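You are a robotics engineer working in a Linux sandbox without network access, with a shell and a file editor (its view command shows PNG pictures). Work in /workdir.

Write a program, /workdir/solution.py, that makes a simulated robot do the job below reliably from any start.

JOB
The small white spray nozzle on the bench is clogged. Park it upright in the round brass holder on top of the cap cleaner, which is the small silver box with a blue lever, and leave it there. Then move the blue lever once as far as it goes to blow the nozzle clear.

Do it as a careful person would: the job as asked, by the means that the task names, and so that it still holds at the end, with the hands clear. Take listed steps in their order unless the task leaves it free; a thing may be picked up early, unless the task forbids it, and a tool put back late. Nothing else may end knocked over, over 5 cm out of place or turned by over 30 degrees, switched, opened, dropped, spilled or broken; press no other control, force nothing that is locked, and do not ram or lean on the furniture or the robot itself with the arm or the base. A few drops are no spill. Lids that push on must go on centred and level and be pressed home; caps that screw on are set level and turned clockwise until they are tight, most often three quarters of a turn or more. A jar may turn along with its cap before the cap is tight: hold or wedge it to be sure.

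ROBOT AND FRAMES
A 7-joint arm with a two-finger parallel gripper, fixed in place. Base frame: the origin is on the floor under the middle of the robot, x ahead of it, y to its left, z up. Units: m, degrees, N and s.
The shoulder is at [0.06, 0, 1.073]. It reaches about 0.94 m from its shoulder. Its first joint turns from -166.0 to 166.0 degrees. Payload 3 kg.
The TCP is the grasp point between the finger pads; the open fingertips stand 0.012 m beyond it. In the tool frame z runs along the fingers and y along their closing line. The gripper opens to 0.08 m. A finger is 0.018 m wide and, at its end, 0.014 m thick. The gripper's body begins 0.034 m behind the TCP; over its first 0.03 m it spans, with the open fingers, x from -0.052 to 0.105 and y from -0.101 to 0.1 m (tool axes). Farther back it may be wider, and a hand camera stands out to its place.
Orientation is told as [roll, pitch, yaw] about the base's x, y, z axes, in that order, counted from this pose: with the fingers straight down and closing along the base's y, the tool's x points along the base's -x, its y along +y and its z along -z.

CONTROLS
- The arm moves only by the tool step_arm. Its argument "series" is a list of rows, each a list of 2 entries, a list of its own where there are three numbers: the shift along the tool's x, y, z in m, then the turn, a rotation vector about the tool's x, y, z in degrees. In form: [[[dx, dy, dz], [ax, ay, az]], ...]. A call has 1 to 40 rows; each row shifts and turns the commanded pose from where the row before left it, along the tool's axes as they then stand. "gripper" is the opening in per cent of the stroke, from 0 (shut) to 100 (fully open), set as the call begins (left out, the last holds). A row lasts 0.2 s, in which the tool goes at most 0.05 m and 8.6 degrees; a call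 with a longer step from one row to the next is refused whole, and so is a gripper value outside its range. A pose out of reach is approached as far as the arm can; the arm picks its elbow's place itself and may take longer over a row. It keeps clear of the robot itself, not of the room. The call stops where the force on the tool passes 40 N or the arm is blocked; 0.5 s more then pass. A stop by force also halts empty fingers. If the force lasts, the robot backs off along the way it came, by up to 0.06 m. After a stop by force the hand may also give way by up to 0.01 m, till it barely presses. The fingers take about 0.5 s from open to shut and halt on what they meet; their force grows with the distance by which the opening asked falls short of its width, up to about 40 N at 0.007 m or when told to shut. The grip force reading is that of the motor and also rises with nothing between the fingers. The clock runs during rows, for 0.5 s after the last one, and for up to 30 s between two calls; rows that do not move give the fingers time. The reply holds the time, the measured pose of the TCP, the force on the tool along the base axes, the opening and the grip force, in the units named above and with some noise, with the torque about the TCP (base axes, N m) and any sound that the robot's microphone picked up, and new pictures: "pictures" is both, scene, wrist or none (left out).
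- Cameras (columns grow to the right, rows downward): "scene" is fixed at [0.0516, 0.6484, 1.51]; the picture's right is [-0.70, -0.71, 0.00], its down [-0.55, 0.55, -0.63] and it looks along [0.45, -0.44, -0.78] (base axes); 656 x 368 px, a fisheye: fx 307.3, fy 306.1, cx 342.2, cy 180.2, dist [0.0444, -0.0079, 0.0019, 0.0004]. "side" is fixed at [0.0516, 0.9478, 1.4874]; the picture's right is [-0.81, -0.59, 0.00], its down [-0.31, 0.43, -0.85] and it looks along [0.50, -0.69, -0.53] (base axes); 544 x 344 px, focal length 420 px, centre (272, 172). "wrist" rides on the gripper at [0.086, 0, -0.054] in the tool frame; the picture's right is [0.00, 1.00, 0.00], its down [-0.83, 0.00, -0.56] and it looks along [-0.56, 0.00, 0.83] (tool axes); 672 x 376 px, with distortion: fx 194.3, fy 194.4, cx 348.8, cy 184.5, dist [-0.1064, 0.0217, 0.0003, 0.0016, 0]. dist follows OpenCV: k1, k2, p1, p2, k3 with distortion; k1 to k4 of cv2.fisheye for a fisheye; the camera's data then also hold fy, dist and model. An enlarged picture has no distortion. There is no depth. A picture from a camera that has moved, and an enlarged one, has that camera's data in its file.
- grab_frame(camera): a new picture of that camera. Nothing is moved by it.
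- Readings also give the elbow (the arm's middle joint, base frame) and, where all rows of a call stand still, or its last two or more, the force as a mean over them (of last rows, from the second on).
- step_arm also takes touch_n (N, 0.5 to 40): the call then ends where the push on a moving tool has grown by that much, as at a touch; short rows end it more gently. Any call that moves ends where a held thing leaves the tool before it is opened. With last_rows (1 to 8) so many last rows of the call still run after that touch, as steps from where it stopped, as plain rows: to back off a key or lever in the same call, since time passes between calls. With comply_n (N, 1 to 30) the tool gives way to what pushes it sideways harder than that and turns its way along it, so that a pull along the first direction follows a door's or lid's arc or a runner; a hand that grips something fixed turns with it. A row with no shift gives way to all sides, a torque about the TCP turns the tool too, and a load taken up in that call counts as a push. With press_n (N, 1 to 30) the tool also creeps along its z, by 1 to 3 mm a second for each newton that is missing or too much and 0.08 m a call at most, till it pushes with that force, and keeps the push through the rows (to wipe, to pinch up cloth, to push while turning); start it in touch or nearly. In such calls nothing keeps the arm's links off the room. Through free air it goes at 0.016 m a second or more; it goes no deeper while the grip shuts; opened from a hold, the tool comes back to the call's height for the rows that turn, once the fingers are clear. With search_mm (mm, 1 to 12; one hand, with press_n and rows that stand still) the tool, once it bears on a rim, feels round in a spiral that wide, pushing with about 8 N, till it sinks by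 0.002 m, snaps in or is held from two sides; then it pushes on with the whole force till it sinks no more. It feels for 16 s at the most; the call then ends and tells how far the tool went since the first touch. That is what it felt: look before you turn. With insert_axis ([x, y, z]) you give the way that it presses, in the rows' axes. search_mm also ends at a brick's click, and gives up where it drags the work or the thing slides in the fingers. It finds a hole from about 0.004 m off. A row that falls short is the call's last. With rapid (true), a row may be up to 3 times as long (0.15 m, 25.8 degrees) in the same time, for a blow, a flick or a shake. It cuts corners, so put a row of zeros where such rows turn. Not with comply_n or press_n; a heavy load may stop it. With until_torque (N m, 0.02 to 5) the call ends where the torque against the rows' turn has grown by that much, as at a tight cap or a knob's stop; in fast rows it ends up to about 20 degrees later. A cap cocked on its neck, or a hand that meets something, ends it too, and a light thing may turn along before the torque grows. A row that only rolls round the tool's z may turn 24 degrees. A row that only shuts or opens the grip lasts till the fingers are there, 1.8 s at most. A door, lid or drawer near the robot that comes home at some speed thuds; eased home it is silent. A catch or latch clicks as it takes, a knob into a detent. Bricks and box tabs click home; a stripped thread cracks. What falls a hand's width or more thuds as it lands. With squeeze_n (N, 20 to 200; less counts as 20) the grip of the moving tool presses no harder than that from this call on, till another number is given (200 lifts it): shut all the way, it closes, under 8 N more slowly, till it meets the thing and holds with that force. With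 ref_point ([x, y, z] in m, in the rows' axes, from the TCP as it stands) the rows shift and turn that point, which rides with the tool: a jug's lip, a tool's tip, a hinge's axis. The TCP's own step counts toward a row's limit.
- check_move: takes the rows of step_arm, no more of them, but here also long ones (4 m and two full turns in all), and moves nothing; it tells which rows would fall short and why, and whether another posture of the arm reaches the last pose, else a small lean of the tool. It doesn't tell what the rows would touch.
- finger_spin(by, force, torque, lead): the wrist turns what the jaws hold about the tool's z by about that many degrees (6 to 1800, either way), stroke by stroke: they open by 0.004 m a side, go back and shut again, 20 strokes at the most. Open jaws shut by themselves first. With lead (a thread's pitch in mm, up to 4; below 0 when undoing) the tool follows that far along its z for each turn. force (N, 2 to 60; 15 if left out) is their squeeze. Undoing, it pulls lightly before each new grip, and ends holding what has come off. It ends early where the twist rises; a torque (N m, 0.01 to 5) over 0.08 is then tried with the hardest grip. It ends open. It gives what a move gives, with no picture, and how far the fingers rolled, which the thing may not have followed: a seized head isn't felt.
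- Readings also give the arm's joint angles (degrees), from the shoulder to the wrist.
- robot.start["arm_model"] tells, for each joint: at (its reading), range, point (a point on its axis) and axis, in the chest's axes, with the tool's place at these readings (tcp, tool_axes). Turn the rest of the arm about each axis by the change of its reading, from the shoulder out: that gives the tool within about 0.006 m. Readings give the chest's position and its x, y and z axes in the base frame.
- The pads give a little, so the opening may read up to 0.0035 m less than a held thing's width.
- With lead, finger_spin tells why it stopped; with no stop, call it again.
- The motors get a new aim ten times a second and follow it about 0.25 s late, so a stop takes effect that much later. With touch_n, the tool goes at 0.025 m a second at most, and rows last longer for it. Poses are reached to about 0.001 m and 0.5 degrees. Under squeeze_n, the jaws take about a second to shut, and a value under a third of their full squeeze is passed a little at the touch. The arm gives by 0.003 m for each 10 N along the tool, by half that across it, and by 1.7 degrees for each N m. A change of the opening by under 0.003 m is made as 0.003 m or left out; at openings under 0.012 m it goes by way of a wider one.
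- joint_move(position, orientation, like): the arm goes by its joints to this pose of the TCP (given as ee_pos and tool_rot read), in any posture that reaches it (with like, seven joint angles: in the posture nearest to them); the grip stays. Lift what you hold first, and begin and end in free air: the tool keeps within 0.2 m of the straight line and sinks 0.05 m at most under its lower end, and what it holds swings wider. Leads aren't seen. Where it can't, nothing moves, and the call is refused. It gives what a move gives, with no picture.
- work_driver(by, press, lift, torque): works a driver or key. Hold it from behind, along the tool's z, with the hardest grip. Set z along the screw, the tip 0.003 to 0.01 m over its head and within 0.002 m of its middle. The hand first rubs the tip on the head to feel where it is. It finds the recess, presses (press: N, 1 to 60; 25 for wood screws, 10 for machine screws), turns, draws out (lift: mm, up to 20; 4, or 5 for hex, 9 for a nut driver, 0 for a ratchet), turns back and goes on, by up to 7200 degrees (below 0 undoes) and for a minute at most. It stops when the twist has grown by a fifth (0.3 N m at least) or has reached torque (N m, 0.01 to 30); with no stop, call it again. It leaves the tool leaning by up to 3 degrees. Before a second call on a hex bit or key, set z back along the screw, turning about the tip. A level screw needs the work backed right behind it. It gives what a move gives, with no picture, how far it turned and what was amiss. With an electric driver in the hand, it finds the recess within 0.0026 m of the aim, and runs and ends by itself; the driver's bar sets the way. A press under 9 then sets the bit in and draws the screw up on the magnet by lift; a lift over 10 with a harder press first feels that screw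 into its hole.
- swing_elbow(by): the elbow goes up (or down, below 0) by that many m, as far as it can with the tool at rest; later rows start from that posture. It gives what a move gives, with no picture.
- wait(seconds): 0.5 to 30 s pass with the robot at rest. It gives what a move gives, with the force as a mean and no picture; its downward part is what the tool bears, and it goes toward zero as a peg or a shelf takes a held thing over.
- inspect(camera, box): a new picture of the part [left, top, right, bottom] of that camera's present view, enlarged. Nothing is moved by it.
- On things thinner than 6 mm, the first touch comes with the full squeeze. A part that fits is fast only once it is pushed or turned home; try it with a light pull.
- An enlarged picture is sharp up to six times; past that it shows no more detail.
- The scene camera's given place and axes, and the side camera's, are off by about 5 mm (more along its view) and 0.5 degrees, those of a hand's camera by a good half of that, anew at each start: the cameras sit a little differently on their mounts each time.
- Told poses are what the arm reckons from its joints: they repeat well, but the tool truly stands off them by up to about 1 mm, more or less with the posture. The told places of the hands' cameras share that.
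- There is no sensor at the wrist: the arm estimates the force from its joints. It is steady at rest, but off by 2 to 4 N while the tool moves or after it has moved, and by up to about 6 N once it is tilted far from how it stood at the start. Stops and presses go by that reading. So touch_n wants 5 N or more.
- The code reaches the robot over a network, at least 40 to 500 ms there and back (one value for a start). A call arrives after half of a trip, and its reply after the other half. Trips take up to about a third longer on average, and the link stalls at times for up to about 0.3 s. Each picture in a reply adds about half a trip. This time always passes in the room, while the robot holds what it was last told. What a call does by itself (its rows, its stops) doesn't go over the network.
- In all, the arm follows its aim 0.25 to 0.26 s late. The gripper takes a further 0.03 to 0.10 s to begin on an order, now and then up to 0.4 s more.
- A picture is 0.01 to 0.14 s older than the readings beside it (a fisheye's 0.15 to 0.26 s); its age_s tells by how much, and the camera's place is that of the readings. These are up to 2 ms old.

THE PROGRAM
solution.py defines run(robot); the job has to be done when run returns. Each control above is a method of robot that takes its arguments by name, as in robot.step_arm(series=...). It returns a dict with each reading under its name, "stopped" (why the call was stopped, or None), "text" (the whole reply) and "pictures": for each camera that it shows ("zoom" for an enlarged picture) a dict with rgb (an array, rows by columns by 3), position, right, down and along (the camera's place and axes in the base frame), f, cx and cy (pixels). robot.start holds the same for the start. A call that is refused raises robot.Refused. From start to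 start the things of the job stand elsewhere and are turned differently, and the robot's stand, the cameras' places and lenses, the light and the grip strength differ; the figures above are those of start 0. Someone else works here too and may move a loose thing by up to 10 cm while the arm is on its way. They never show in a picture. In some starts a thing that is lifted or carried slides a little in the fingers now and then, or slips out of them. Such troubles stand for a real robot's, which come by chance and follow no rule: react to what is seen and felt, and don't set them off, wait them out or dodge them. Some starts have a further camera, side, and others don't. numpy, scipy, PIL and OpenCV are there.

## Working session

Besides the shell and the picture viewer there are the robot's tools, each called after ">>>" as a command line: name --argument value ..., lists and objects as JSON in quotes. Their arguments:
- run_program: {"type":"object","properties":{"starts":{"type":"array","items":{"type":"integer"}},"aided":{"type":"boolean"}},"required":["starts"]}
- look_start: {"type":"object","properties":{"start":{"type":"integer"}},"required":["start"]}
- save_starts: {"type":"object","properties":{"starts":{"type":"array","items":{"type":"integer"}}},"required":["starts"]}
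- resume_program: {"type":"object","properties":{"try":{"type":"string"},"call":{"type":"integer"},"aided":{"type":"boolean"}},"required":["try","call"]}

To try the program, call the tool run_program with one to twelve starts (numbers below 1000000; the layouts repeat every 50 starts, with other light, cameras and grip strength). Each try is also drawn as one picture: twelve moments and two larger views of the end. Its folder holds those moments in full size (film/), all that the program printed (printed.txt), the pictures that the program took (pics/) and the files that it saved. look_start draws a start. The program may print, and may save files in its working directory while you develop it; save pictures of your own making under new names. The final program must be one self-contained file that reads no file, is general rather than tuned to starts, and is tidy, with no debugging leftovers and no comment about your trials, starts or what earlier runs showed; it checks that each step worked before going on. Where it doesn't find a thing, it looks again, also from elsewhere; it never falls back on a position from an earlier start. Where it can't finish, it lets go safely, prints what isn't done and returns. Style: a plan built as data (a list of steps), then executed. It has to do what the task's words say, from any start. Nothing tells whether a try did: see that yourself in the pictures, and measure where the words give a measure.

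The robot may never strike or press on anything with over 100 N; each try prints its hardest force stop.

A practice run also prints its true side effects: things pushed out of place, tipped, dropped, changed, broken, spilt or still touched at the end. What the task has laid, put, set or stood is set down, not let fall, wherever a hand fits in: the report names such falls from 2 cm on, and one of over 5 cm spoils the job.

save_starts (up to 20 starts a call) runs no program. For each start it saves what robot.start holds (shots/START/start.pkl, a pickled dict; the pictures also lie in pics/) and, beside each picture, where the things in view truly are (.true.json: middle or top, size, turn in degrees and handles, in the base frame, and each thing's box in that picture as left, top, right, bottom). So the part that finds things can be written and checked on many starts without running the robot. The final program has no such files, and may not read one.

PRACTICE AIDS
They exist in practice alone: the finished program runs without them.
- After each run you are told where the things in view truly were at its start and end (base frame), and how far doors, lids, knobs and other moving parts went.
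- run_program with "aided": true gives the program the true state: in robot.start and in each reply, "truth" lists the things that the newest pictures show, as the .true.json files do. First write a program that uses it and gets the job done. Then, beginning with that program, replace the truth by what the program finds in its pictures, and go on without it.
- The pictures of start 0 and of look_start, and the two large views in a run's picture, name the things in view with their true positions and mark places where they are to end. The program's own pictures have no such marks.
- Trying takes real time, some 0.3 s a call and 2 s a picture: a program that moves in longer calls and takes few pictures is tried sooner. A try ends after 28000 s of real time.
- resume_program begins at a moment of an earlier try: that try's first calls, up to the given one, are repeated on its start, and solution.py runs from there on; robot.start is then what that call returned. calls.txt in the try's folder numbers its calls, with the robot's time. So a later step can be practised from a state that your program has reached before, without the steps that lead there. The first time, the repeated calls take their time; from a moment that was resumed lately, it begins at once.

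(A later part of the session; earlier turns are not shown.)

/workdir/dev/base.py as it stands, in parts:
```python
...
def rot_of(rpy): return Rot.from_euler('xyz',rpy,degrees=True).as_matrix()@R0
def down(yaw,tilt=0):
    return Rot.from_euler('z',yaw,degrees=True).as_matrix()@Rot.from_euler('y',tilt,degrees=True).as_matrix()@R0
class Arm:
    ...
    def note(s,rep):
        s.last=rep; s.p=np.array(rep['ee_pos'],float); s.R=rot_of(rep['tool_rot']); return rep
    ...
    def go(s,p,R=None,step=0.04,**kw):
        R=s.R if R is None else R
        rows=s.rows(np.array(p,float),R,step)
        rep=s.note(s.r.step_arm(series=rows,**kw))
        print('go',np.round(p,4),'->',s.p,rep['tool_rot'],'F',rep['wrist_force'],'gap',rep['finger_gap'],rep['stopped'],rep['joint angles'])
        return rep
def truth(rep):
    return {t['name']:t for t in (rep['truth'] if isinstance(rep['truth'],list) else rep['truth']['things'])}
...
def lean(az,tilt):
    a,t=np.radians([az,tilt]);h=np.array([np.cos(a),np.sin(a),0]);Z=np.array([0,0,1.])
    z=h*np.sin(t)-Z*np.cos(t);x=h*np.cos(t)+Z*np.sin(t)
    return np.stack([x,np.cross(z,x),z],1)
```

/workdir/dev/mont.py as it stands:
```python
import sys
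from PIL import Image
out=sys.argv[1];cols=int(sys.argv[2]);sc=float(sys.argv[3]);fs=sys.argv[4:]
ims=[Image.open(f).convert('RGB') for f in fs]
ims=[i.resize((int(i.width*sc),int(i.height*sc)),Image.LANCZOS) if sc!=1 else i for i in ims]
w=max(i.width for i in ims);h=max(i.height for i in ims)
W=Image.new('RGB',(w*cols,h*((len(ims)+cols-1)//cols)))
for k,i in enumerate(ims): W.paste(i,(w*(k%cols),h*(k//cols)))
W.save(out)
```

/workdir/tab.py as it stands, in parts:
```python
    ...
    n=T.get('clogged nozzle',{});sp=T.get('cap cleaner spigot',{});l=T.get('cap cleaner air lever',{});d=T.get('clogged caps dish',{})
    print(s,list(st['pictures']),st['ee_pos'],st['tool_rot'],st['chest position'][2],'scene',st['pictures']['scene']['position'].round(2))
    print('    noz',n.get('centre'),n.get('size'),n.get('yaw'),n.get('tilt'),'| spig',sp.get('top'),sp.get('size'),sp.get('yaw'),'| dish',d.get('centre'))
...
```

>>> run_program --starts '[11,22,19]' --aided true

```text
start 11: the program ran to its end; ended at 72 s after 53 calls; force stops 0; side effects: none; picture: runs/006_start11/film.png
truly, at the start (base frame, m): clogged nozzle middle [0.439, 0.407, 0.887], turned 2.0 degrees; cap cleaner spigot top [0.403, 0.573, 0.944], turned -135.0 degrees; cap cleaner air lever middle [0.448, 0.538, 0.977], turned to -0.0 degrees (shut 0.0, open 35.0); clogged caps dish middle [0.561, 0.217, 0.888], turned -45.0 degrees
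truly, at the end (base frame, m): clogged nozzle middle [0.403, 0.574, 0.951], turned -59.0 degrees; cap cleaner spigot top [0.403, 0.573, 0.944], turned -135.0 degrees; cap cleaner air lever middle [0.448, 0.538, 0.977], turned to -0.0 degrees (shut 0.0, open 35.0); ink mixer cup middle [0.262, 0.771, 0.975], slid to -0.0 (shut 0.0, open 0.005); ink bottle cap middle [0.134, 0.615, 1.021], turned -45.0 degrees; ink bottle middle [0.134, 0.615, 0.947], turned -45.0 degrees; ink mixer switch middle [0.178, 0.729, 0.906], turned to -0.0 degrees (shut 0.0, open 50.0); compressor switch middle [0.782, 0.316, 1.059], turned to -0.0 degrees (shut 0.0, open 50.0); right aerosol bench drawer middle [0.509, 0.438, 0.747], slid to 0.0 (shut 0.0, open 0.36); ink bottle cap middle [0.078, 0.672, 1.021], turned -45.0 degrees; clogged caps dish middle [0.561, 0.217, 0.888], turned -45.0 degrees; ink bottle middle [0.078, 0.672, 0.947], turned -45.0 degrees
truly, parts that move: cap cleaner air lever turns from 0 (shut) to 35 (open) degrees: -0 at the start, -0 to 35 on the way, -0 at the end; ink mixer cup slides from 0 (shut) to 5 (open) mm: -0 at the start, -0 to -0 on the way, -0 at the end; ink mixer switch turns from 0 (shut) to 50 (open) degrees: -0 at the start, -0 to -0 on the way, -0 at the end; compressor switch turns from 0 (shut) to 50 (open) degrees: -0 at the start, -0 to -0 on the way, -0 at the end; right aerosol bench drawer slides from 0 (shut) to 360 (open) mm: 0 at the start, 0 to 0 on the way, 0 at the end; compressor drain valve turns from 0 (shut) to 90 (open) degrees: 0 at the start, 0 to 0 on the way, 0 at the end
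, 2.2, 5.6] gap 0.0 None [88.7, 18.9, -36.9, 107.1, 13.4, 58.2, -179.1]
LEV 54 [25.2] ['chest axes: [[1.0, 0.0, 0.0], [0.0, 1.0, 0.0], [0.0, 0.0, 1.0]]']
go [0.4124 0.5033 1.003 ] -> [0.4131 0.5038 1.0039] [0.1, -0.3, -135.3] F [-0.4, 2.5, 2.5] gap 0.0 None [88.8, 18.8, -36.9, 108.1, 13.1, 57.7, -178.4]
LEV 58 [28.5] ['chest axes: [[1.0, 0.0, 0.0], [0.0, 1.0, -0.0001], [0.0, 0.0001, 1.0]]']
go [0.4091 0.4999 0.9965] -> [0.4091 0.4995 0.9963] [0.1, 0.4, -134.9] F [-0.1, 2.2, 5.4] gap 0.0 None [89.1, 17.9, -36.6, 110.5, 12.7, 55.2, -178.5]
LEV 62 [33.4] ['chest axes: [[1.0, 0.0, 0.0], [0.0, 1.0, 0.0001], [0.0, -0.0001, 1.0]]', 'heard: thud']
go [0.406  0.4968 0.9897] -> [0.4079 0.4979 0.9936] [-0.1, 0.0, -134.9] F [5.1, 4.4, 11.2] gap 0.0 None [88.9, 17.9, -36.4, 110.9, 12.9, 55.2, -178.6]
LEV 66 [35.0] ['chest axes: [[1.0, 0.0, 0.0], [0.0, 1.0, 0.0], [0.0, 0.0, 1.0]]']
go [0.4033 0.4941 0.9825] -> [0.4077 0.4981 0.9948] [-0.3, 0.2, -134.9] F [0.4, -0.3, 5.3] gap 0.0 stopped in row 2: the force on the tool changed by as much as was asked; the commanded pose now lies on the row's line, as far along as the tool got [88.3, 17.6, -35.7, 111.0, 12.7, 55.1, -178.5]
LEV 70 [34.5] ['chest axes: [[1.0, 0.0, 0.0], [0.0, 1.0, 0.0], [0.0, 0.0, 1.0]]', "stopped in row 2: the force on the tool changed by as much as was asked; the commanded pose now lies on the row's line, as far along as the tool got"]
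go [0.4107 0.5015 0.9998] -> [0.4107 0.5015 0.9998] [0.3, -0.5, -134.9] F [-1.7, -1.2, 4.6] gap 0.0 None [87.9, 18.4, -35.6, 108.9, 12.4, 57.1, -178.3]
LEV 60 [31.1] ['chest axes: [[1.0, 0.0, 0.0], [0.0, 1.0, 0.0001], [0.0, -0.0001, 1.0]]']
go [0.4223 0.5131 1.0176] -> [0.4226 0.5132 1.0169] [0.3, 0.2, -135.4] F [-0.9, -0.2, 2.2] gap 0.0 None [86.6, 19.8, -35.2, 104.5, 12.6, 59.6, -178.0]
LEV 48 [19.4] ['chest axes: [[1.0, 0.0, 0.0], [0.0, 1.0, 0.0], [0.0, 0.0, 1.0]]']
go [0.4362 0.527  1.0317] -> [0.4362 0.5269 1.0309] [0.0, -0.2, -134.9] F [-3.5, 0.8, -0.8] gap 0.0 None [84.2, 22.6, -34.2, 98.2, 14.1, 63.7, -179.4]
LEV 36 [7.3] ['chest axes: [[1.0, 0.0, 0.0], [0.0, 1.0, 0.0], [0.0, 0.0, 1.0]]']
go [0.4519 0.5427 1.0413] -> [0.4515 0.5431 1.0416] [0.0, -0.2, -134.9] F [-0.7, 0.3, -0.7] gap 0.0 None [81.6, 26.3, -33.2, 91.3, 15.4, 67.2, -180.0]
LEV 24 [-0.0] ['chest axes: [[1.0, 0.0, 0.0], [0.0, 1.0, 0.0], [0.0, 0.0, 1.0]]']
go [0.4515 0.5431 1.1416] -> [0.4508 0.5422 1.141 ] [-0.3, 0.2, -134.9] F [-0.5, -0.9, 1.3] gap 0.0 None [81.4, 23.6, -34.8, 80.6, 13.7, 79.8, -178.6]

start 22: the program ran to its end; ended at 58 s after 53 calls; force stops 0; side effects: none; picture: runs/006_start22/film.png
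truly, at the start (base frame, m): clogged nozzle middle [0.533, 0.27, 0.887], turned 80.0 degrees; cap cleaner spigot top [0.438, 0.537, 0.944], turned -135.0 degrees; cap cleaner air lever middle [0.483, 0.503, 0.977], turned to -0.0 degrees (shut 0.0, open 35.0); clogged caps dish middle [0.606, 0.172, 0.888], turned -45.0 degrees
truly, at the end (base frame, m): clogged nozzle middle [0.437, 0.537, 0.951], turned 17.0 degrees; cap cleaner spigot top [0.438, 0.537, 0.944], turned -135.0 degrees; cap cleaner air lever middle [0.483, 0.503, 0.977], turned to -0.0 degrees (shut 0.0, open 35.0); ink mixer cup middle [0.297, 0.735, 0.975], slid to -0.0 (shut 0.0, open 0.005); ink bottle cap middle [0.17, 0.58, 1.021], turned -45.0 degrees; ink bottle middle [0.17, 0.58, 0.947], turned -45.0 degrees; ink mixer switch middle [0.213, 0.694, 0.906], turned to -0.0 degrees (shut 0.0, open 50.0); compressor switch middle [0.818, 0.28, 1.059], turned to -0.0 degrees (shut 0.0, open 50.0); right aerosol bench drawer middle [0.544, 0.403, 0.747], slid to 0.0 (shut 0.0, open 0.36); ink bottle cap middle [0.113, 0.636, 1.021], turned -45.0 degrees; clogged caps dish middle [0.606, 0.172, 0.888], turned -45.0 degrees; ink bottle middle [0.113, 0.636, 0.947], turned -45.0 degrees
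truly, parts that move: cap cleaner air lever turns from 0 (shut) to 35 (open) degrees: -0 at the start, -0 to 35 on the way, -0 at the end; ink mixer cup slides from 0 (shut) to 5 (open) mm: -0 at the start, -0 to -0 on the way, -0 at the end; ink mixer switch turns from 0 (shut) to 50 (open) degrees: -0 at the start, -0 to -0 on the way, -0 at the end; compressor switch turns from 0 (shut) to 50 (open) degrees: -0 at the start, -0 to -0 on the way, -0 at the end; compressor drain valve turns from 0 (shut) to 90 (open) degrees: 0 at the start, 0 to 0 on the way, 0 at the end; right aerosol bench drawer slides from 0 (shut) to 360 (open) mm: 0 at the start, 0 to 0 on the way, 0 at the end
 0.1, -135.1] F [0.1, -0.1, 2.8] gap 0.0 None [79.0, 16.5, -31.1, 108.9, 10.4, 57.2, -181.6]
LEV 54 [25.0] ['chest axes: [[1.0, 0.0, 0.0], [0.0, 1.0, 0.0], [0.0, 0.0, 1.0]]']
go [0.4474 0.4673 1.003 ] -> [0.4473 0.4666 1.0025] [0.2, 0.2, -135.1] F [1.1, 1.7, 2.8] gap 0.0 None [79.4, 15.9, -31.1, 110.9, 9.6, 55.6, -181.0]
LEV 58 [29.7] ['chest axes: [[1.0, 0.0, 0.0], [0.0, 1.0, 0.0], [0.0, 0.0, 1.0]]']
go [0.4441 0.4639 0.9965] -> [0.4443 0.464  0.9974] [0.2, -0.2, -135.1] F [2.8, 1.9, 3.7] gap 0.0 None [79.4, 15.7, -30.9, 111.8, 9.5, 55.2, -181.0]
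LEV 62 [33.0] ['chest axes: [[1.0, 0.0, -0.0001], [0.0, 1.0, 0.0], [0.0001, 0.0, 1.0]]']
go [0.441  0.4608 0.9897] -> [0.4423 0.4625 0.9937] [0.1, 0.3, -134.6] F [4.1, 5.7, 11.3] gap 0.0 None [79.3, 15.3, -30.6, 112.9, 9.4, 53.9, -181.4]
LEV 66 [35.0] ['chest axes: [[1.0, 0.0, 0.0], [0.0, 1.0, 0.0], [0.0, 0.0, 1.0]]', 'heard: thud']
go [0.4383 0.4581 0.9825] -> [0.4428 0.4626 0.9953] [-0.2, 0.5, -135.1] F [-0.8, 0.2, 4.7] gap 0.0 stopped in row 2: the force on the tool changed by as much as was asked; the commanded pose now lies on the row's line, as far along as the tool got [78.8, 15.0, -30.1, 113.0, 9.5, 53.7, -180.9]
LEV 70 [34.2] ['chest axes: [[1.0, 0.0, 0.0], [0.0, 1.0, 0.0], [0.0, 0.0, 1.0]]', "stopped in row 2: the force on the tool changed by as much as was asked; the commanded pose now lies on the row's line, as far along as the tool got"]
go [0.4457 0.4655 0.9998] -> [0.4455 0.4656 0.9991] [0.1, -0.8, -134.9] F [-1.0, 1.2, 4.1] gap 0.0 None [78.3, 16.2, -29.9, 110.6, 9.5, 56.5, -181.2]
LEV 60 [31.6] ['chest axes: [[1.0, 0.0, 0.0], [0.0, 1.0, 0.0], [0.0, 0.0, 1.0]]']
go [0.4573 0.4771 1.0176] -> [0.4568 0.4774 1.0169] [0.0, 0.2, -134.9] F [-0.5, 1.4, 2.9] gap 0.0 None [77.3, 17.3, -29.5, 106.5, 9.8, 58.6, -181.3]
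LEV 48 [19.6] ['chest axes: [[1.0, 0.0, -0.0001], [0.0, 1.0, 0.0], [0.0001, 0.0, 1.0]]']
go [0.4712 0.491  1.0317] -> [0.4717 0.4908 1.0313] [0.1, -0.3, -134.9] F [-0.7, -0.2, 1.4] gap 0.0 None [75.5, 20.3, -28.8, 100.0, 10.8, 62.8, -182.0]
LEV 36 [7.4] ['chest axes: [[1.0, 0.0, 0.0], [0.0, 1.0, 0.0], [0.0, 0.0, 1.0]]']
go [0.4869 0.5067 1.0413] -> [0.4866 0.5066 1.0409] [0.0, 0.1, -134.9] F [-1.5, 0.0, 0.4] gap 0.0 None [73.7, 23.6, -28.1, 93.9, 11.9, 65.4, -182.5]
LEV 24 [-0.0] ['chest axes: [[1.0, 0.0, 0.0], [0.0, 1.0, 0.0], [0.0, 0.0, 1.0]]']
go [0.4866 0.5066 1.1409] -> [0.4867 0.5068 1.1407] [0.1, 0.2, -134.9] F [-1.3, 0.0, 0.1] gap 0.0 None [74.4, 21.3, -30.4, 82.6, 10.7, 78.8, -181.4]

start 19: the program ran to its end; ended at 56 s after 53 calls; force stops 0; side effects: none; picture: runs/006_start19/film.png
truly, at the start (base frame, m): clogged nozzle middle [0.469, 0.286, 0.887], turned -99.0 degrees; cap cleaner spigot top [0.403, 0.502, 0.944], turned -135.0 degrees; cap cleaner air lever middle [0.447, 0.467, 0.977], turned to -0.0 degrees (shut 0.0, open 35.0); clogged caps dish middle [0.544, 0.163, 0.888], turned -45.0 degrees; compressor switch middle [0.782, 0.245, 1.059], turned to -0.0 degrees (shut 0.0, open 50.0); compressor drain valve middle [0.766, 0.201, 0.949], turned to 0.0 degrees (shut 0.0, open 90.0)
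truly, at the end (base frame, m): clogged nozzle middle [0.402, 0.503, 0.951], turned 175.0 degrees; cap cleaner spigot top [0.403, 0.502, 0.944], turned -135.0 degrees; cap cleaner air lever middle [0.447, 0.467, 0.977], turned to -0.0 degrees (shut 0.0, open 35.0); ink mixer cup middle [0.261, 0.7, 0.975], slid to -0.0 (shut 0.0, open 0.005); ink bottle cap middle [0.134, 0.544, 1.021], turned -45.0 degrees; ink bottle middle [0.134, 0.544, 0.947], turned -45.0 degrees; ink mixer switch middle [0.178, 0.659, 0.906], turned to -0.0 degrees (shut 0.0, open 50.0); compressor switch middle [0.782, 0.245, 1.059], turned to -0.0 degrees (shut 0.0, open 50.0); right aerosol bench drawer middle [0.509, 0.367, 0.747], slid to 0.0 (shut 0.0, open 0.36); clogged caps dish middle [0.544, 0.163, 0.888], turned -45.0 degrees; ink bottle cap middle [0.078, 0.601, 1.021], turned -45.0 degrees; ink bottle middle [0.078, 0.601, 0.947], turned -45.0 degrees
truly, parts that move: cap cleaner air lever turns from 0 (shut) to 35 (open) degrees: -0 at the start, -0 to 35 on the way, -0 at the end; compressor switch turns from 0 (shut) to 50 (open) degrees: -0 at the start, -0 to -0 on the way, -0 at the end; compressor drain valve turns from 0 (shut) to 90 (open) degrees: 0 at the start, 0 to 0 on the way, 0 at the end; ink mixer cup slides from 0 (shut) to 5 (open) mm: -0 at the start, -0 to -0 on the way, -0 at the end; ink mixer switch turns from 0 (shut) to 50 (open) degrees: -0 at the start, -0 to -0 on the way, -0 at the end; right aerosol bench drawer slides from 0 (shut) to 360 (open) mm: 0 at the start, 0 to 0 on the way, 0 at the end
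0091] [-0.3, 0.0, -134.8] F [2.5, 3.0, 1.2] gap 0.0 None [62.5, 6.5, -12.1, 120.1, 2.0, 53.5, -175.9]
LEV 54 [25.3] ['chest axes: [[1.0, 0.0, 0.0], [0.0, 1.0, -0.0001], [0.0, 0.0001, 1.0]]']
go [0.4124 0.4323 1.003 ] -> [0.4132 0.4325 1.0037] [0.2, -0.2, -135.3] F [1.9, 3.8, 1.4] gap 0.0 None [62.6, 6.2, -12.0, 121.3, 1.4, 52.8, -174.9]
LEV 58 [28.9] ['chest axes: [[1.0, 0.0, 0.0], [0.0, 1.0, 0.0], [0.0, 0.0, 1.0]]']
go [0.4091 0.4289 0.9965] -> [0.4088 0.4281 0.9962] [0.3, 0.3, -135.0] F [3.8, 1.1, 3.3] gap 0.0 None [62.6, 5.6, -11.9, 123.4, 1.1, 50.8, -174.8]
LEV 62 [33.7] ['chest axes: [[1.0, 0.0, 0.0], [0.0, 1.0, 0.0], [0.0, 0.0, 1.0]]', 'heard: thud']
go [0.406  0.4258 0.9897] -> [0.4077 0.4268 0.9939] [0.0, 0.3, -135.0] F [6.4, 4.9, 9.6] gap 0.0 None [62.5, 5.5, -11.8, 123.9, 1.4, 50.4, -175.1]
LEV 66 [35.0] ['chest axes: [[1.0, 0.0, 0.0], [0.0, 1.0, 0.0], [0.0, 0.0, 1.0]]']
go [0.4033 0.4231 0.9825] -> [0.4076 0.427  0.9951] [0.0, 0.1, -135.0] F [0.7, 1.1, 2.6] gap 0.0 stopped in row 2: the force on the tool changed by as much as was asked; the commanded pose now lies on the row's line, as far along as the tool got [62.1, 5.5, -11.4, 123.6, 1.3, 50.8, -175.1]
LEV 70 [34.5] ['chest axes: [[1.0, 0.0, 0.0], [0.0, 1.0, 0.0], [0.0, 0.0, 1.0]]', "stopped in row 2: the force on the tool changed by as much as was asked; the commanded pose now lies on the row's line, as far along as the tool got"]
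go [0.4107 0.4305 0.9998] -> [0.4104 0.4309 0.9999] [-0.2, -0.3, -135.0] F [-1.0, -0.8, 2.6] gap 0.0 None [61.9, 6.1, -11.3, 122.0, 1.8, 52.3, -175.4]
LEV 60 [31.4] ['chest axes: [[1.0, 0.0, 0.0], [0.0, 1.0, 0.0001], [0.0, -0.0001, 1.0]]']
go [0.4223 0.4421 1.0176] -> [0.4224 0.4425 1.0167] [0.1, 0.1, -134.9] F [-0.1, 1.4, -2.1] gap 0.0 None [61.6, 7.4, -11.2, 117.7, 1.6, 55.0, -175.5]
LEV 48 [19.6] ['chest axes: [[1.0, 0.0, 0.0], [0.0, 1.0, 0.0], [0.0, 0.0, 1.0]]']
go [0.4362 0.456  1.0317] -> [0.4363 0.4557 1.0312] [0.1, 0.1, -135.0] F [0.3, 0.9, -1.6] gap 0.0 None [61.0, 9.6, -11.0, 112.5, 2.1, 58.0, -176.0]
LEV 36 [7.6] ['chest axes: [[1.0, 0.0, 0.0], [0.0, 1.0, 0.0], [0.0, 0.0, 1.0]]']
go [0.4519 0.4717 1.0413] -> [0.4518 0.4712 1.0413] [-0.2, -0.4, -135.0] F [-2.0, 0.9, -1.6] gap 0.0 None [60.2, 13.0, -10.7, 106.2, 3.0, 61.5, -176.8]
LEV 24 [-0.0] ['chest axes: [[1.0, 0.0, 0.0], [0.0, 1.0, 0.0], [0.0, 0.0, 1.0]]']
go [0.4518 0.4712 1.1413] -> [0.4508 0.4715 1.1412] [0.1, 0.1, -135.0] F [0.8, -0.3, -2.9] gap 0.0 None [59.1, 9.3, -9.5, 96.3, 1.4, 74.4, -175.7]
```

```bash
cd /workdir; grep -E '^go|NOZ' runs/006_start11/printed.txt | cut -c1-200 | sed -n '9,27p'; python3 dev/mont.py pics/a.png 3 0.8 $(ls runs/006_start11/pics/*zoom.png) $(ls runs/006_start11/pics/*wrist.png | tail -7 | head -2) $(ls runs/006_start11/pics/*wrist.png | tail -14 | head -1)
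```

```text
go [0.412  0.364  0.8995] -> [0.4119 0.3632 0.8992] [-0.2, 35.0, -115.1] F [0.0, 0.4, 2.1] gap 0.0362 None [131.4, -64.0, -101.3, 143.1, -108.1, 33.2, -136.7]
go [0.412  0.364  0.8995] -> [0.4121 0.3643 0.8992] [0.3, 35.1, -114.8] F [0.3, -0.8, 1.5] gap 0.0137 None [131.7, -63.9, -101.2, 143.0, -108.7, 33.4, -136.3]
NOZ {'name': 'clogged nozzle', 'centre': [0.412, 0.365, 0.888], 'size': [0.015, 0.014, 0.015], 'yaw': 3.0, 'tilt': 0, 'foot_top_z': [0.88, 0.895]}
go [0.412 0.364 1.   ] -> [0.4123 0.364  0.9998] [0.3, 35.0, -114.8] F [0.4, -0.9, -1.3] gap 0.0137 None [123.3, -61.2, -84.4, 145.3, -88.3, 38.3, -146.7]
NOZ {'name': 'clogged nozzle', 'centre': [0.412, 0.364, 0.988], 'size': [0.015, 0.014, 0.015], 'yaw': 3.0, 'tilt': 0, 'foot_top_z': [0.981, 0.996]}
go [0.3181 0.5164 1.    ] -> [0.3181 0.516  1.0008] [-0.2, 35.0, -177.2] F [0.2, -0.4, 2.7] gap 0.0137 None [123.4, 9.6, -55.4, 127.7, -40.1, 38.7, -83.5]
NOZ {'name': 'clogged nozzle', 'centre': [0.318, 0.516, 0.989], 'size': [0.015, 0.014, 0.015], 'yaw': -59.0, 'tilt': 0, 'foot_top_z': [0.981, 0.997]}
go [0.3606 0.573  1.    ] -> [0.361  0.5731 0.9994] [0.0, 34.8, -177.0] F [-2.3, -0.1, 2.2] gap 0.0135 None [112.9, 23.3, -49.0, 114.7, -24.0, 36.6, -96.6]
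NOZ {'name': 'clogged nozzle', 'centre': [0.361, 0.573, 0.988], 'size': [0.015, 0.014, 0.015], 'yaw': -59.0, 'tilt': 0, 'foot_top_z': [0.98, 0.995]}
go [0.403 0.573 0.98 ] -> [0.4025 0.5732 0.9806] [-0.1, 34.8, -177.0] F [-1.0, -0.5, 0.0] gap 0.0135 None [105.6, 27.5, -45.8, 112.2, -21.1, 32.7, -100.6]
NOZ {'name': 'clogged nozzle', 'centre': [0.403, 0.573, 0.969], 'size': [0.015, 0.014, 0.015], 'yaw': -59.0, 'tilt': 0, 'foot_top_z': [0.961, 0.976]}
go [0.403 0.573 0.958] -> [0.4037 0.5734 0.9652] [0.0, 34.8, -177.0] F [-1.4, 0.8, 5.0] gap 0.0135 stopped in row 11: the force on the tool changed by as much as was asked; the commanded pose now lies
NOZ {'name': 'clogged nozzle', 'centre': [0.404, 0.574, 0.953], 'size': [0.015, 0.014, 0.015], 'yaw': -59.0, 'tilt': 0, 'foot_top_z': [0.946, 0.961]}
go [0.4037 0.5734 0.9652] -> [0.4036 0.5735 0.9651] [0.1, 35.3, -176.9] F [-1.8, 1.5, 2.6] gap 0.0315 None [104.9, 29.3, -45.3, 112.5, -21.5, 31.0, -99.4]
go [0.3921 0.5728 1.0016] -> [0.3919 0.5722 1.002 ] [0.0, 34.9, -176.9] F [0.1, 0.7, -0.7] gap 0.0315 None [107.1, 24.2, -46.2, 112.5, -23.5, 35.6, -99.5]
NOZ {'name': 'clogged nozzle', 'centre': [0.403, 0.574, 0.951], 'size': [0.015, 0.014, 0.015], 'yaw': -59.0, 'tilt': 0, 'foot_top_z': [0.944, 0.959]}
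go [0.3633 0.5707 1.143 ] -> [0.3632 0.5709 1.1427] [0.0, 34.8, -177.0] F [-1.7, 0.6, 0.5] gap 0.0315 None [114.1, 10.8, -48.4, 105.4, -28.5, 54.7, -101.6]
go [0.4512 0.542  1.1031] -> [0.451  0.5414 1.1033] [-0.2, 0.2, -135.2] F [-3.4, -0.6, 2.6] gap 0.0 None [84.0, 24.3, -37.2, 85.9, 15.1, 74.5, -179.5]
go [0.4512 0.542  1.0431] -> [0.4516 0.5421 1.043 ] [0.3, -0.1, -134.9] F [-1.9, 0.8, 1.0] gap 0.0 None [82.9, 26.5, -34.7, 91.3, 15.7, 67.4, -180.3]
```

View /workdir/pics/a.png

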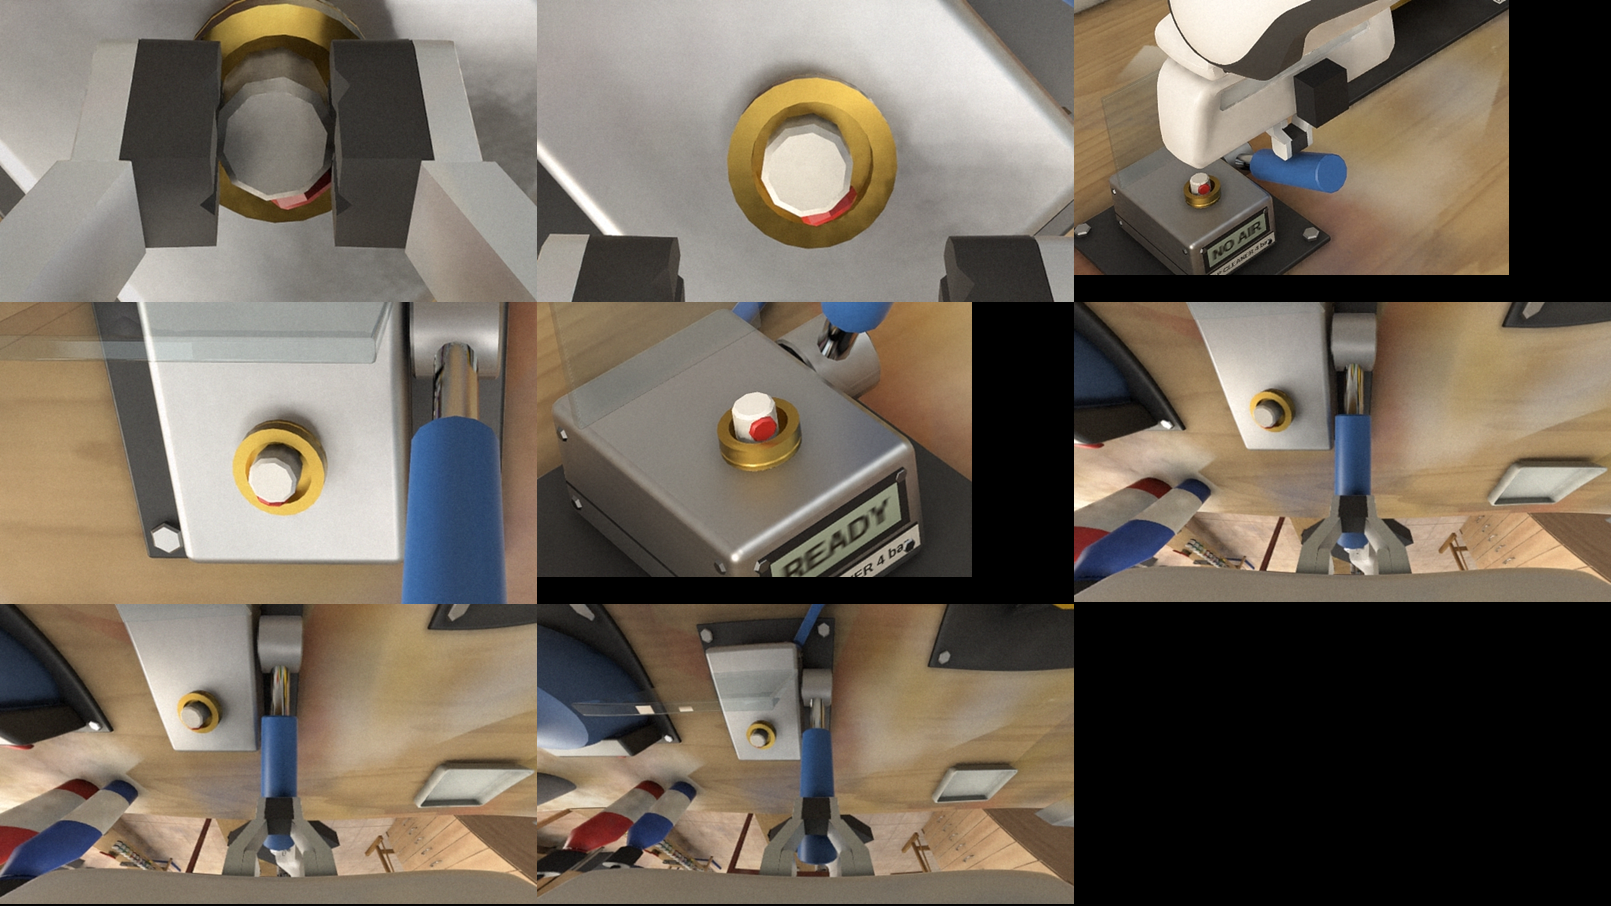

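```bash
cd /workdir; cat > dev/kin.py <<'E'
import numpy as np, pickle, re, sys
from base import *
class Kin:
    def __init__(s,start):
        m=start['arm_model']; s.at=np.radians(m['at']); s.lim=np.radians(m['range'])
        C=np.array(start['chest position'])
        s.pt=np.array(m['point'])+C; s.ax=np.array(m['axis']); s.ax/=np.linalg.norm(s.ax,axis=1)[:,None]
        s.tcp=np.array(m['tcp'])+C; s.R=np.array(m['tool_axes']).T
    def fk(s,q):
        R=np.eye(3);t=np.zeros(3);P=[];A=[]
        Rs=Rot.from_rotvec(s.ax*(q-s.at)[:,None]).as_matrix()
        for i in range(7):
            P.append(R@s.pt[i]+t);A.append(R@s.ax[i])
            t=t+R@(s.pt[i]-Rs[i]@s.pt[i]);R=R@Rs[i]
        return R@s.tcp+t,R@s.R,np.array(P),np.array(A)
    def step(s,q,p,R,it=3):
        for _ in range(it):
            x,Rx,P,A=s.fk(q)
            J=np.vstack([np.cross(A,x-P).T,A.T]);e=np.r_[p-x,Rot.from_matrix(R@Rx.T).as_rotvec()]
            q=np.clip(q+J.T@np.linalg.solve(J@J.T+1e-4*np.eye(6),e),s.lim[:,0],s.lim[:,1])
        return q
if __name__=='__main__':
  for run,st in (('005_start11',11),('006_start11',11),('006_start22',22)):
    k=Kin(pickle.load(open(f'../shots/{st}/start.pkl','rb')));q=k.at.copy()
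    for l in open(f'../runs/{run}/printed.txt'):
        if not l.startswith('go'): continue
        g=re.findall(r'\[([^\]]*)\]',l);f=lambda s:np.array([float(x) for x in s.replace(',',' ').split()])
        p,R,qq=f(g[1]),rot_of(f(g[2])),np.radians(f(g[-1]))
        p0,R0_,_,_=k.fk(q);rv=Rot.from_matrix(R@R0_.T).as_rotvec()
        if np.linalg.norm(p-p0)>.03 or np.linalg.norm(rv)>.2:
            for t in np.linspace(0,1,30)[1:]: q=k.step(q,p0+t*(p-p0),Rot.from_rotvec(rv*t).as_matrix()@R0_)
            print(np.degrees(qq).round(),np.degrees(q-qq).round(),(k.fk(qq)[0]-p).round(4),k.fk(qq)[2][3].round(2))
        q=qq
    print()
E
cd dev; python3 kin.py | head -32
```

```text
[ 37.  -2.  25. 102.   1.  80.  -9.] [ 1. -0. -1.  0. -0. -0.  0.] [ 0.      0.0003 -0.0001] [0.09 0.06 1.39]
[ 38.  -2.  24. 102.   1.  80. -78.] [ 0.  0. -0.  0. -0. -0.  0.] [ 0.0005 -0.0002  0.0003] [0.09 0.07 1.39]
[  47.  -19.   16.  131.  -10.   34. -155.] [ 0. -0. -0.  0. -0.  0.  0.] [0.0004 0.0004 0.0009] [ 0.02 -0.    1.4 ]
[  47.  -12.    0.  141.   -3.   16. -176.] [-0. -0.  1. -0.  0.  0. -0.] [ 0.0005 -0.0003 -0.    ] [0.07 0.01 1.4 ]
[  68.   12.  -28.  144.  -35.  -12. -146.] [  1.   1.  -3.  -2. -11.  -0.  10.] [ 0.0007 -0.0002  0.0001] [0.15 0.11 1.37]
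[  71.   18.  -31.  144.  -32.  -17. -146.] [ 0. -0. -0.  0.  1. -0. -0.] [-0.0005  0.0003 -0.0003] [0.15 0.14 1.35]
[  53.  -12.   -6.  141.   -9.   16. -171.] [-6.  0.  7.  0.  4. -0. -3.] [-0.0003  0.0005  0.0003] [0.08 0.01 1.4 ]
[  47.    2.   16.  119.  -41.   41. -105.] [ 1. -0. -1.  0.  0. -0. -0.] [ 0.0008 -0.0002 -0.0001] [0.11 0.08 1.39]
[ 51.  20.  15. 109. -52.  47. -84.] [ 1. -0. -1.  0.  0. -0. -0.] [ 0.      0.     -0.0002] [0.16 0.15 1.34]
[ 51.  19.  15. 110. -52.  47. -82.] [ 0.  0. -0. -0.  0. -0. -0.] [ 0.0002 -0.0003  0.0001] [0.15 0.15 1.35]
[ 51.   8.  20. 105. -41.  60. -94.] [ 1. -0. -1. -0.  0. -0. -0.] [ 0.0008 -0.0007 -0.0002] [0.11 0.11 1.38]
[  36.   22.   22.   86.   -8.   74. -166.] [ 0. -0. -0.  0.  0.  0. -0.] [ 0.0009 -0.     -0.0002] [0.2  0.14 1.34]
[  35.   24.   22.   92.  -10.   66. -165.] [ 0. -0. -0.  0.  0. -0. -0.] [-0.0001 -0.0001 -0.0003] [0.2  0.14 1.33]

[ 37.  -2.  25. 102.   1.  80.  -8.] [ 1. -0. -1.  0. -0. -0. -0.] [ 0.0006 -0.0002 -0.0001] [0.09 0.07 1.39]
[ 38.  -2.  24. 102.   1.  80. -78.] [ 0. -0. -0.  0.  0. -0. -0.] [-0.0001 -0.0001 -0.0004] [0.09 0.07 1.39]
[  47.  -19.   16.  131.  -10.   34. -156.] [ 0. -0. -0.  0. -0. -0.  0.] [0.0005 0.0002 0.0004] [ 0.03 -0.    1.4 ]
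[  81.  -14.  -34.  140.   10.   19. -208.] [-14.   2.  14.  -0.   9.   1.  -1.] [0.0004 0.0001 0.0003] [ 0.1  -0.02  1.4 ]
[ 138.  -65.  -98.  136. -101.   36. -140.] [ 26.  47. -24.  10. 104. -44. -68.] [ 0.0002 -0.0004  0.0001] [ 0.33 -0.13  1.2 ]
[ 131.  -64. -101.  143. -108.   33. -137.] [-0. -1.  0.  0. -0.  1. -0.] [ 0.0009 -0.0006 -0.0001] [ 0.31 -0.16  1.2 ]
[ 123.  -61.  -84.  145.  -88.   38. -147.] [-0.  0.  0.  0.  0. -0. -0.] [ 0.0006 -0.0003 -0.0001] [ 0.28 -0.18  1.23]
[123.  10. -55. 128. -40.  39. -84.] [ 41. -47. -37.  -3. -39.  34.  19.] [-0.      0.0001  0.0004] [0.06 0.12 1.38]
[113.  23. -49. 115. -24.  37. -97.] [-1. -0.  1. -0. -1.  0.  0.] [0.0002 0.0002 0.0005] [0.05 0.19 1.34]
[ 106.   28.  -46.  112.  -21.   33. -101.] [ 1.  0. -1.  0.  1. -0. -0.] [-0.0005  0.0004  0.0003] [0.06 0.21 1.33]
[ 107.   24.  -46.  112.  -24.   36. -100.] [ 1.  0. -1.  0.  0. -0. -0.] [0.0006 0.0002 0.0005] [0.06 0.19 1.34]
[ 114.   11.  -48.  105.  -29.   55. -102.] [ 0.  0. -0. -0.  0.  0. -0.] [ 0.0001 -0.0002 -0.    ] [0.07 0.13 1.37]
[  84.   24.  -37.   86.   15.   74. -180.] [-0. -0.  1. -0. -0.  0.  0.] [ 0.0011 -0.0006  0.0008] [0.13 0.18 1.33]
[  83.   26.  -35.   91.   16.   67. -180.] [ 1.  0. -2.  0.  1.  0. -0.] [-0.0002  0.0004 -0.    ] [0.13 0.19 1.33]
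[  81.   24.  -35.   81.   14.   80. -179.] [-0. -0.  0.  0. -0. -0.  0.] [ 0.0003 -0.0002 -0.0002] [0.13 0.18 1.34]

[ 40.  -4.  16. 105.   1.  80. -14.] [ 1.  0. -1. -0. -0.  0.  0.] [ 0.0001 -0.      0.0003] [0.09 0.05 1.39]
[ 42.  -5.  14. 105.   1.  80. -84.] [ 1.  0. -1. -0.  0.  0.  0.] [-0.     -0.0003 -0.0008] [0.09 0.05 1.39]
```

```bash
cd /workdir; sed -i "s/^        print('go'/        LOG('go'/" dev/base.py; cat >> dev/base.py <<'E'
def LOG(*a):
    with open('log.txt','a') as f: print(*a,file=f)
E
cat dev/base.py > solution.py; cat >> solution.py <<'E'
def run(robot):
    a=Arm(robot)
    T=truth(robot.start)
    sp=np.array(T['cap cleaner spigot']['top']); nz=np.array(T['clogged nozzle']['centre'])
    U=np.array(T['cap cleaner air lever']['axis']);U/=np.linalg.norm(U);Z=np.array([0,0,1.]);V=np.cross(Z,U)
    au=np.degrees(np.arctan2(U[1],U[0]))
    def noz(tag=''):
        t=truth(robot.grab_frame(camera='wrist')).get('clogged nozzle') or truth(robot.grab_frame(camera='side')).get('clogged nozzle')
        if t: LOG('NOZ',tag,a.last['time_s'],t['centre'],'rel',((np.array(t['centre'])-a.p)@a.R*1000).round(),t['yaw'],t['tilt'],a.last['finger_gap'],a.last['grip_force'])
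        return np.array(t['centre']) if t else nz
    P=np.array([*(sp[:2]-0.14*V[:2]),1.2])
    a.go(P,down(au+90)); a.go(P,down(au+160)); a.go(P,lean(au+70,20),gripper=45)
    R=lean(au+70,28)
    def pick():
        nz=noz('look')
        a.go([*nz[:2],1.05],R,gripper=45);nz=noz('look')
        a.go([*nz[:2],nz[2]+.04],R,touch_n=10);nz=noz('look')
        g=nz+[0,0,.012]
        a.go(g,R,step=.01,touch_n=10)
        a.go(g,R,gripper=0,squeeze_n=40);a.note(robot.wait(seconds=1));noz('grip')
        a.go([*nz[:2],1.0],R,step=.02);noz('lift')
    pick()
    for k in range(6):
        if a.last['finger_gap']<.005:
            LOG('LOST'); pick()
        a.go([*(sp[:2]+(0.2 if k%2 else 0)*U[:2]-.15*V[:2]),1.0],R,step=.02);noz('carry')
    a.go([*a.p[:2],.9],R,step=.02,touch_n=8);a.go(a.p,R,gripper=45);a.go(a.p+.1*Z,R)
E
```

```text
(no output)
```

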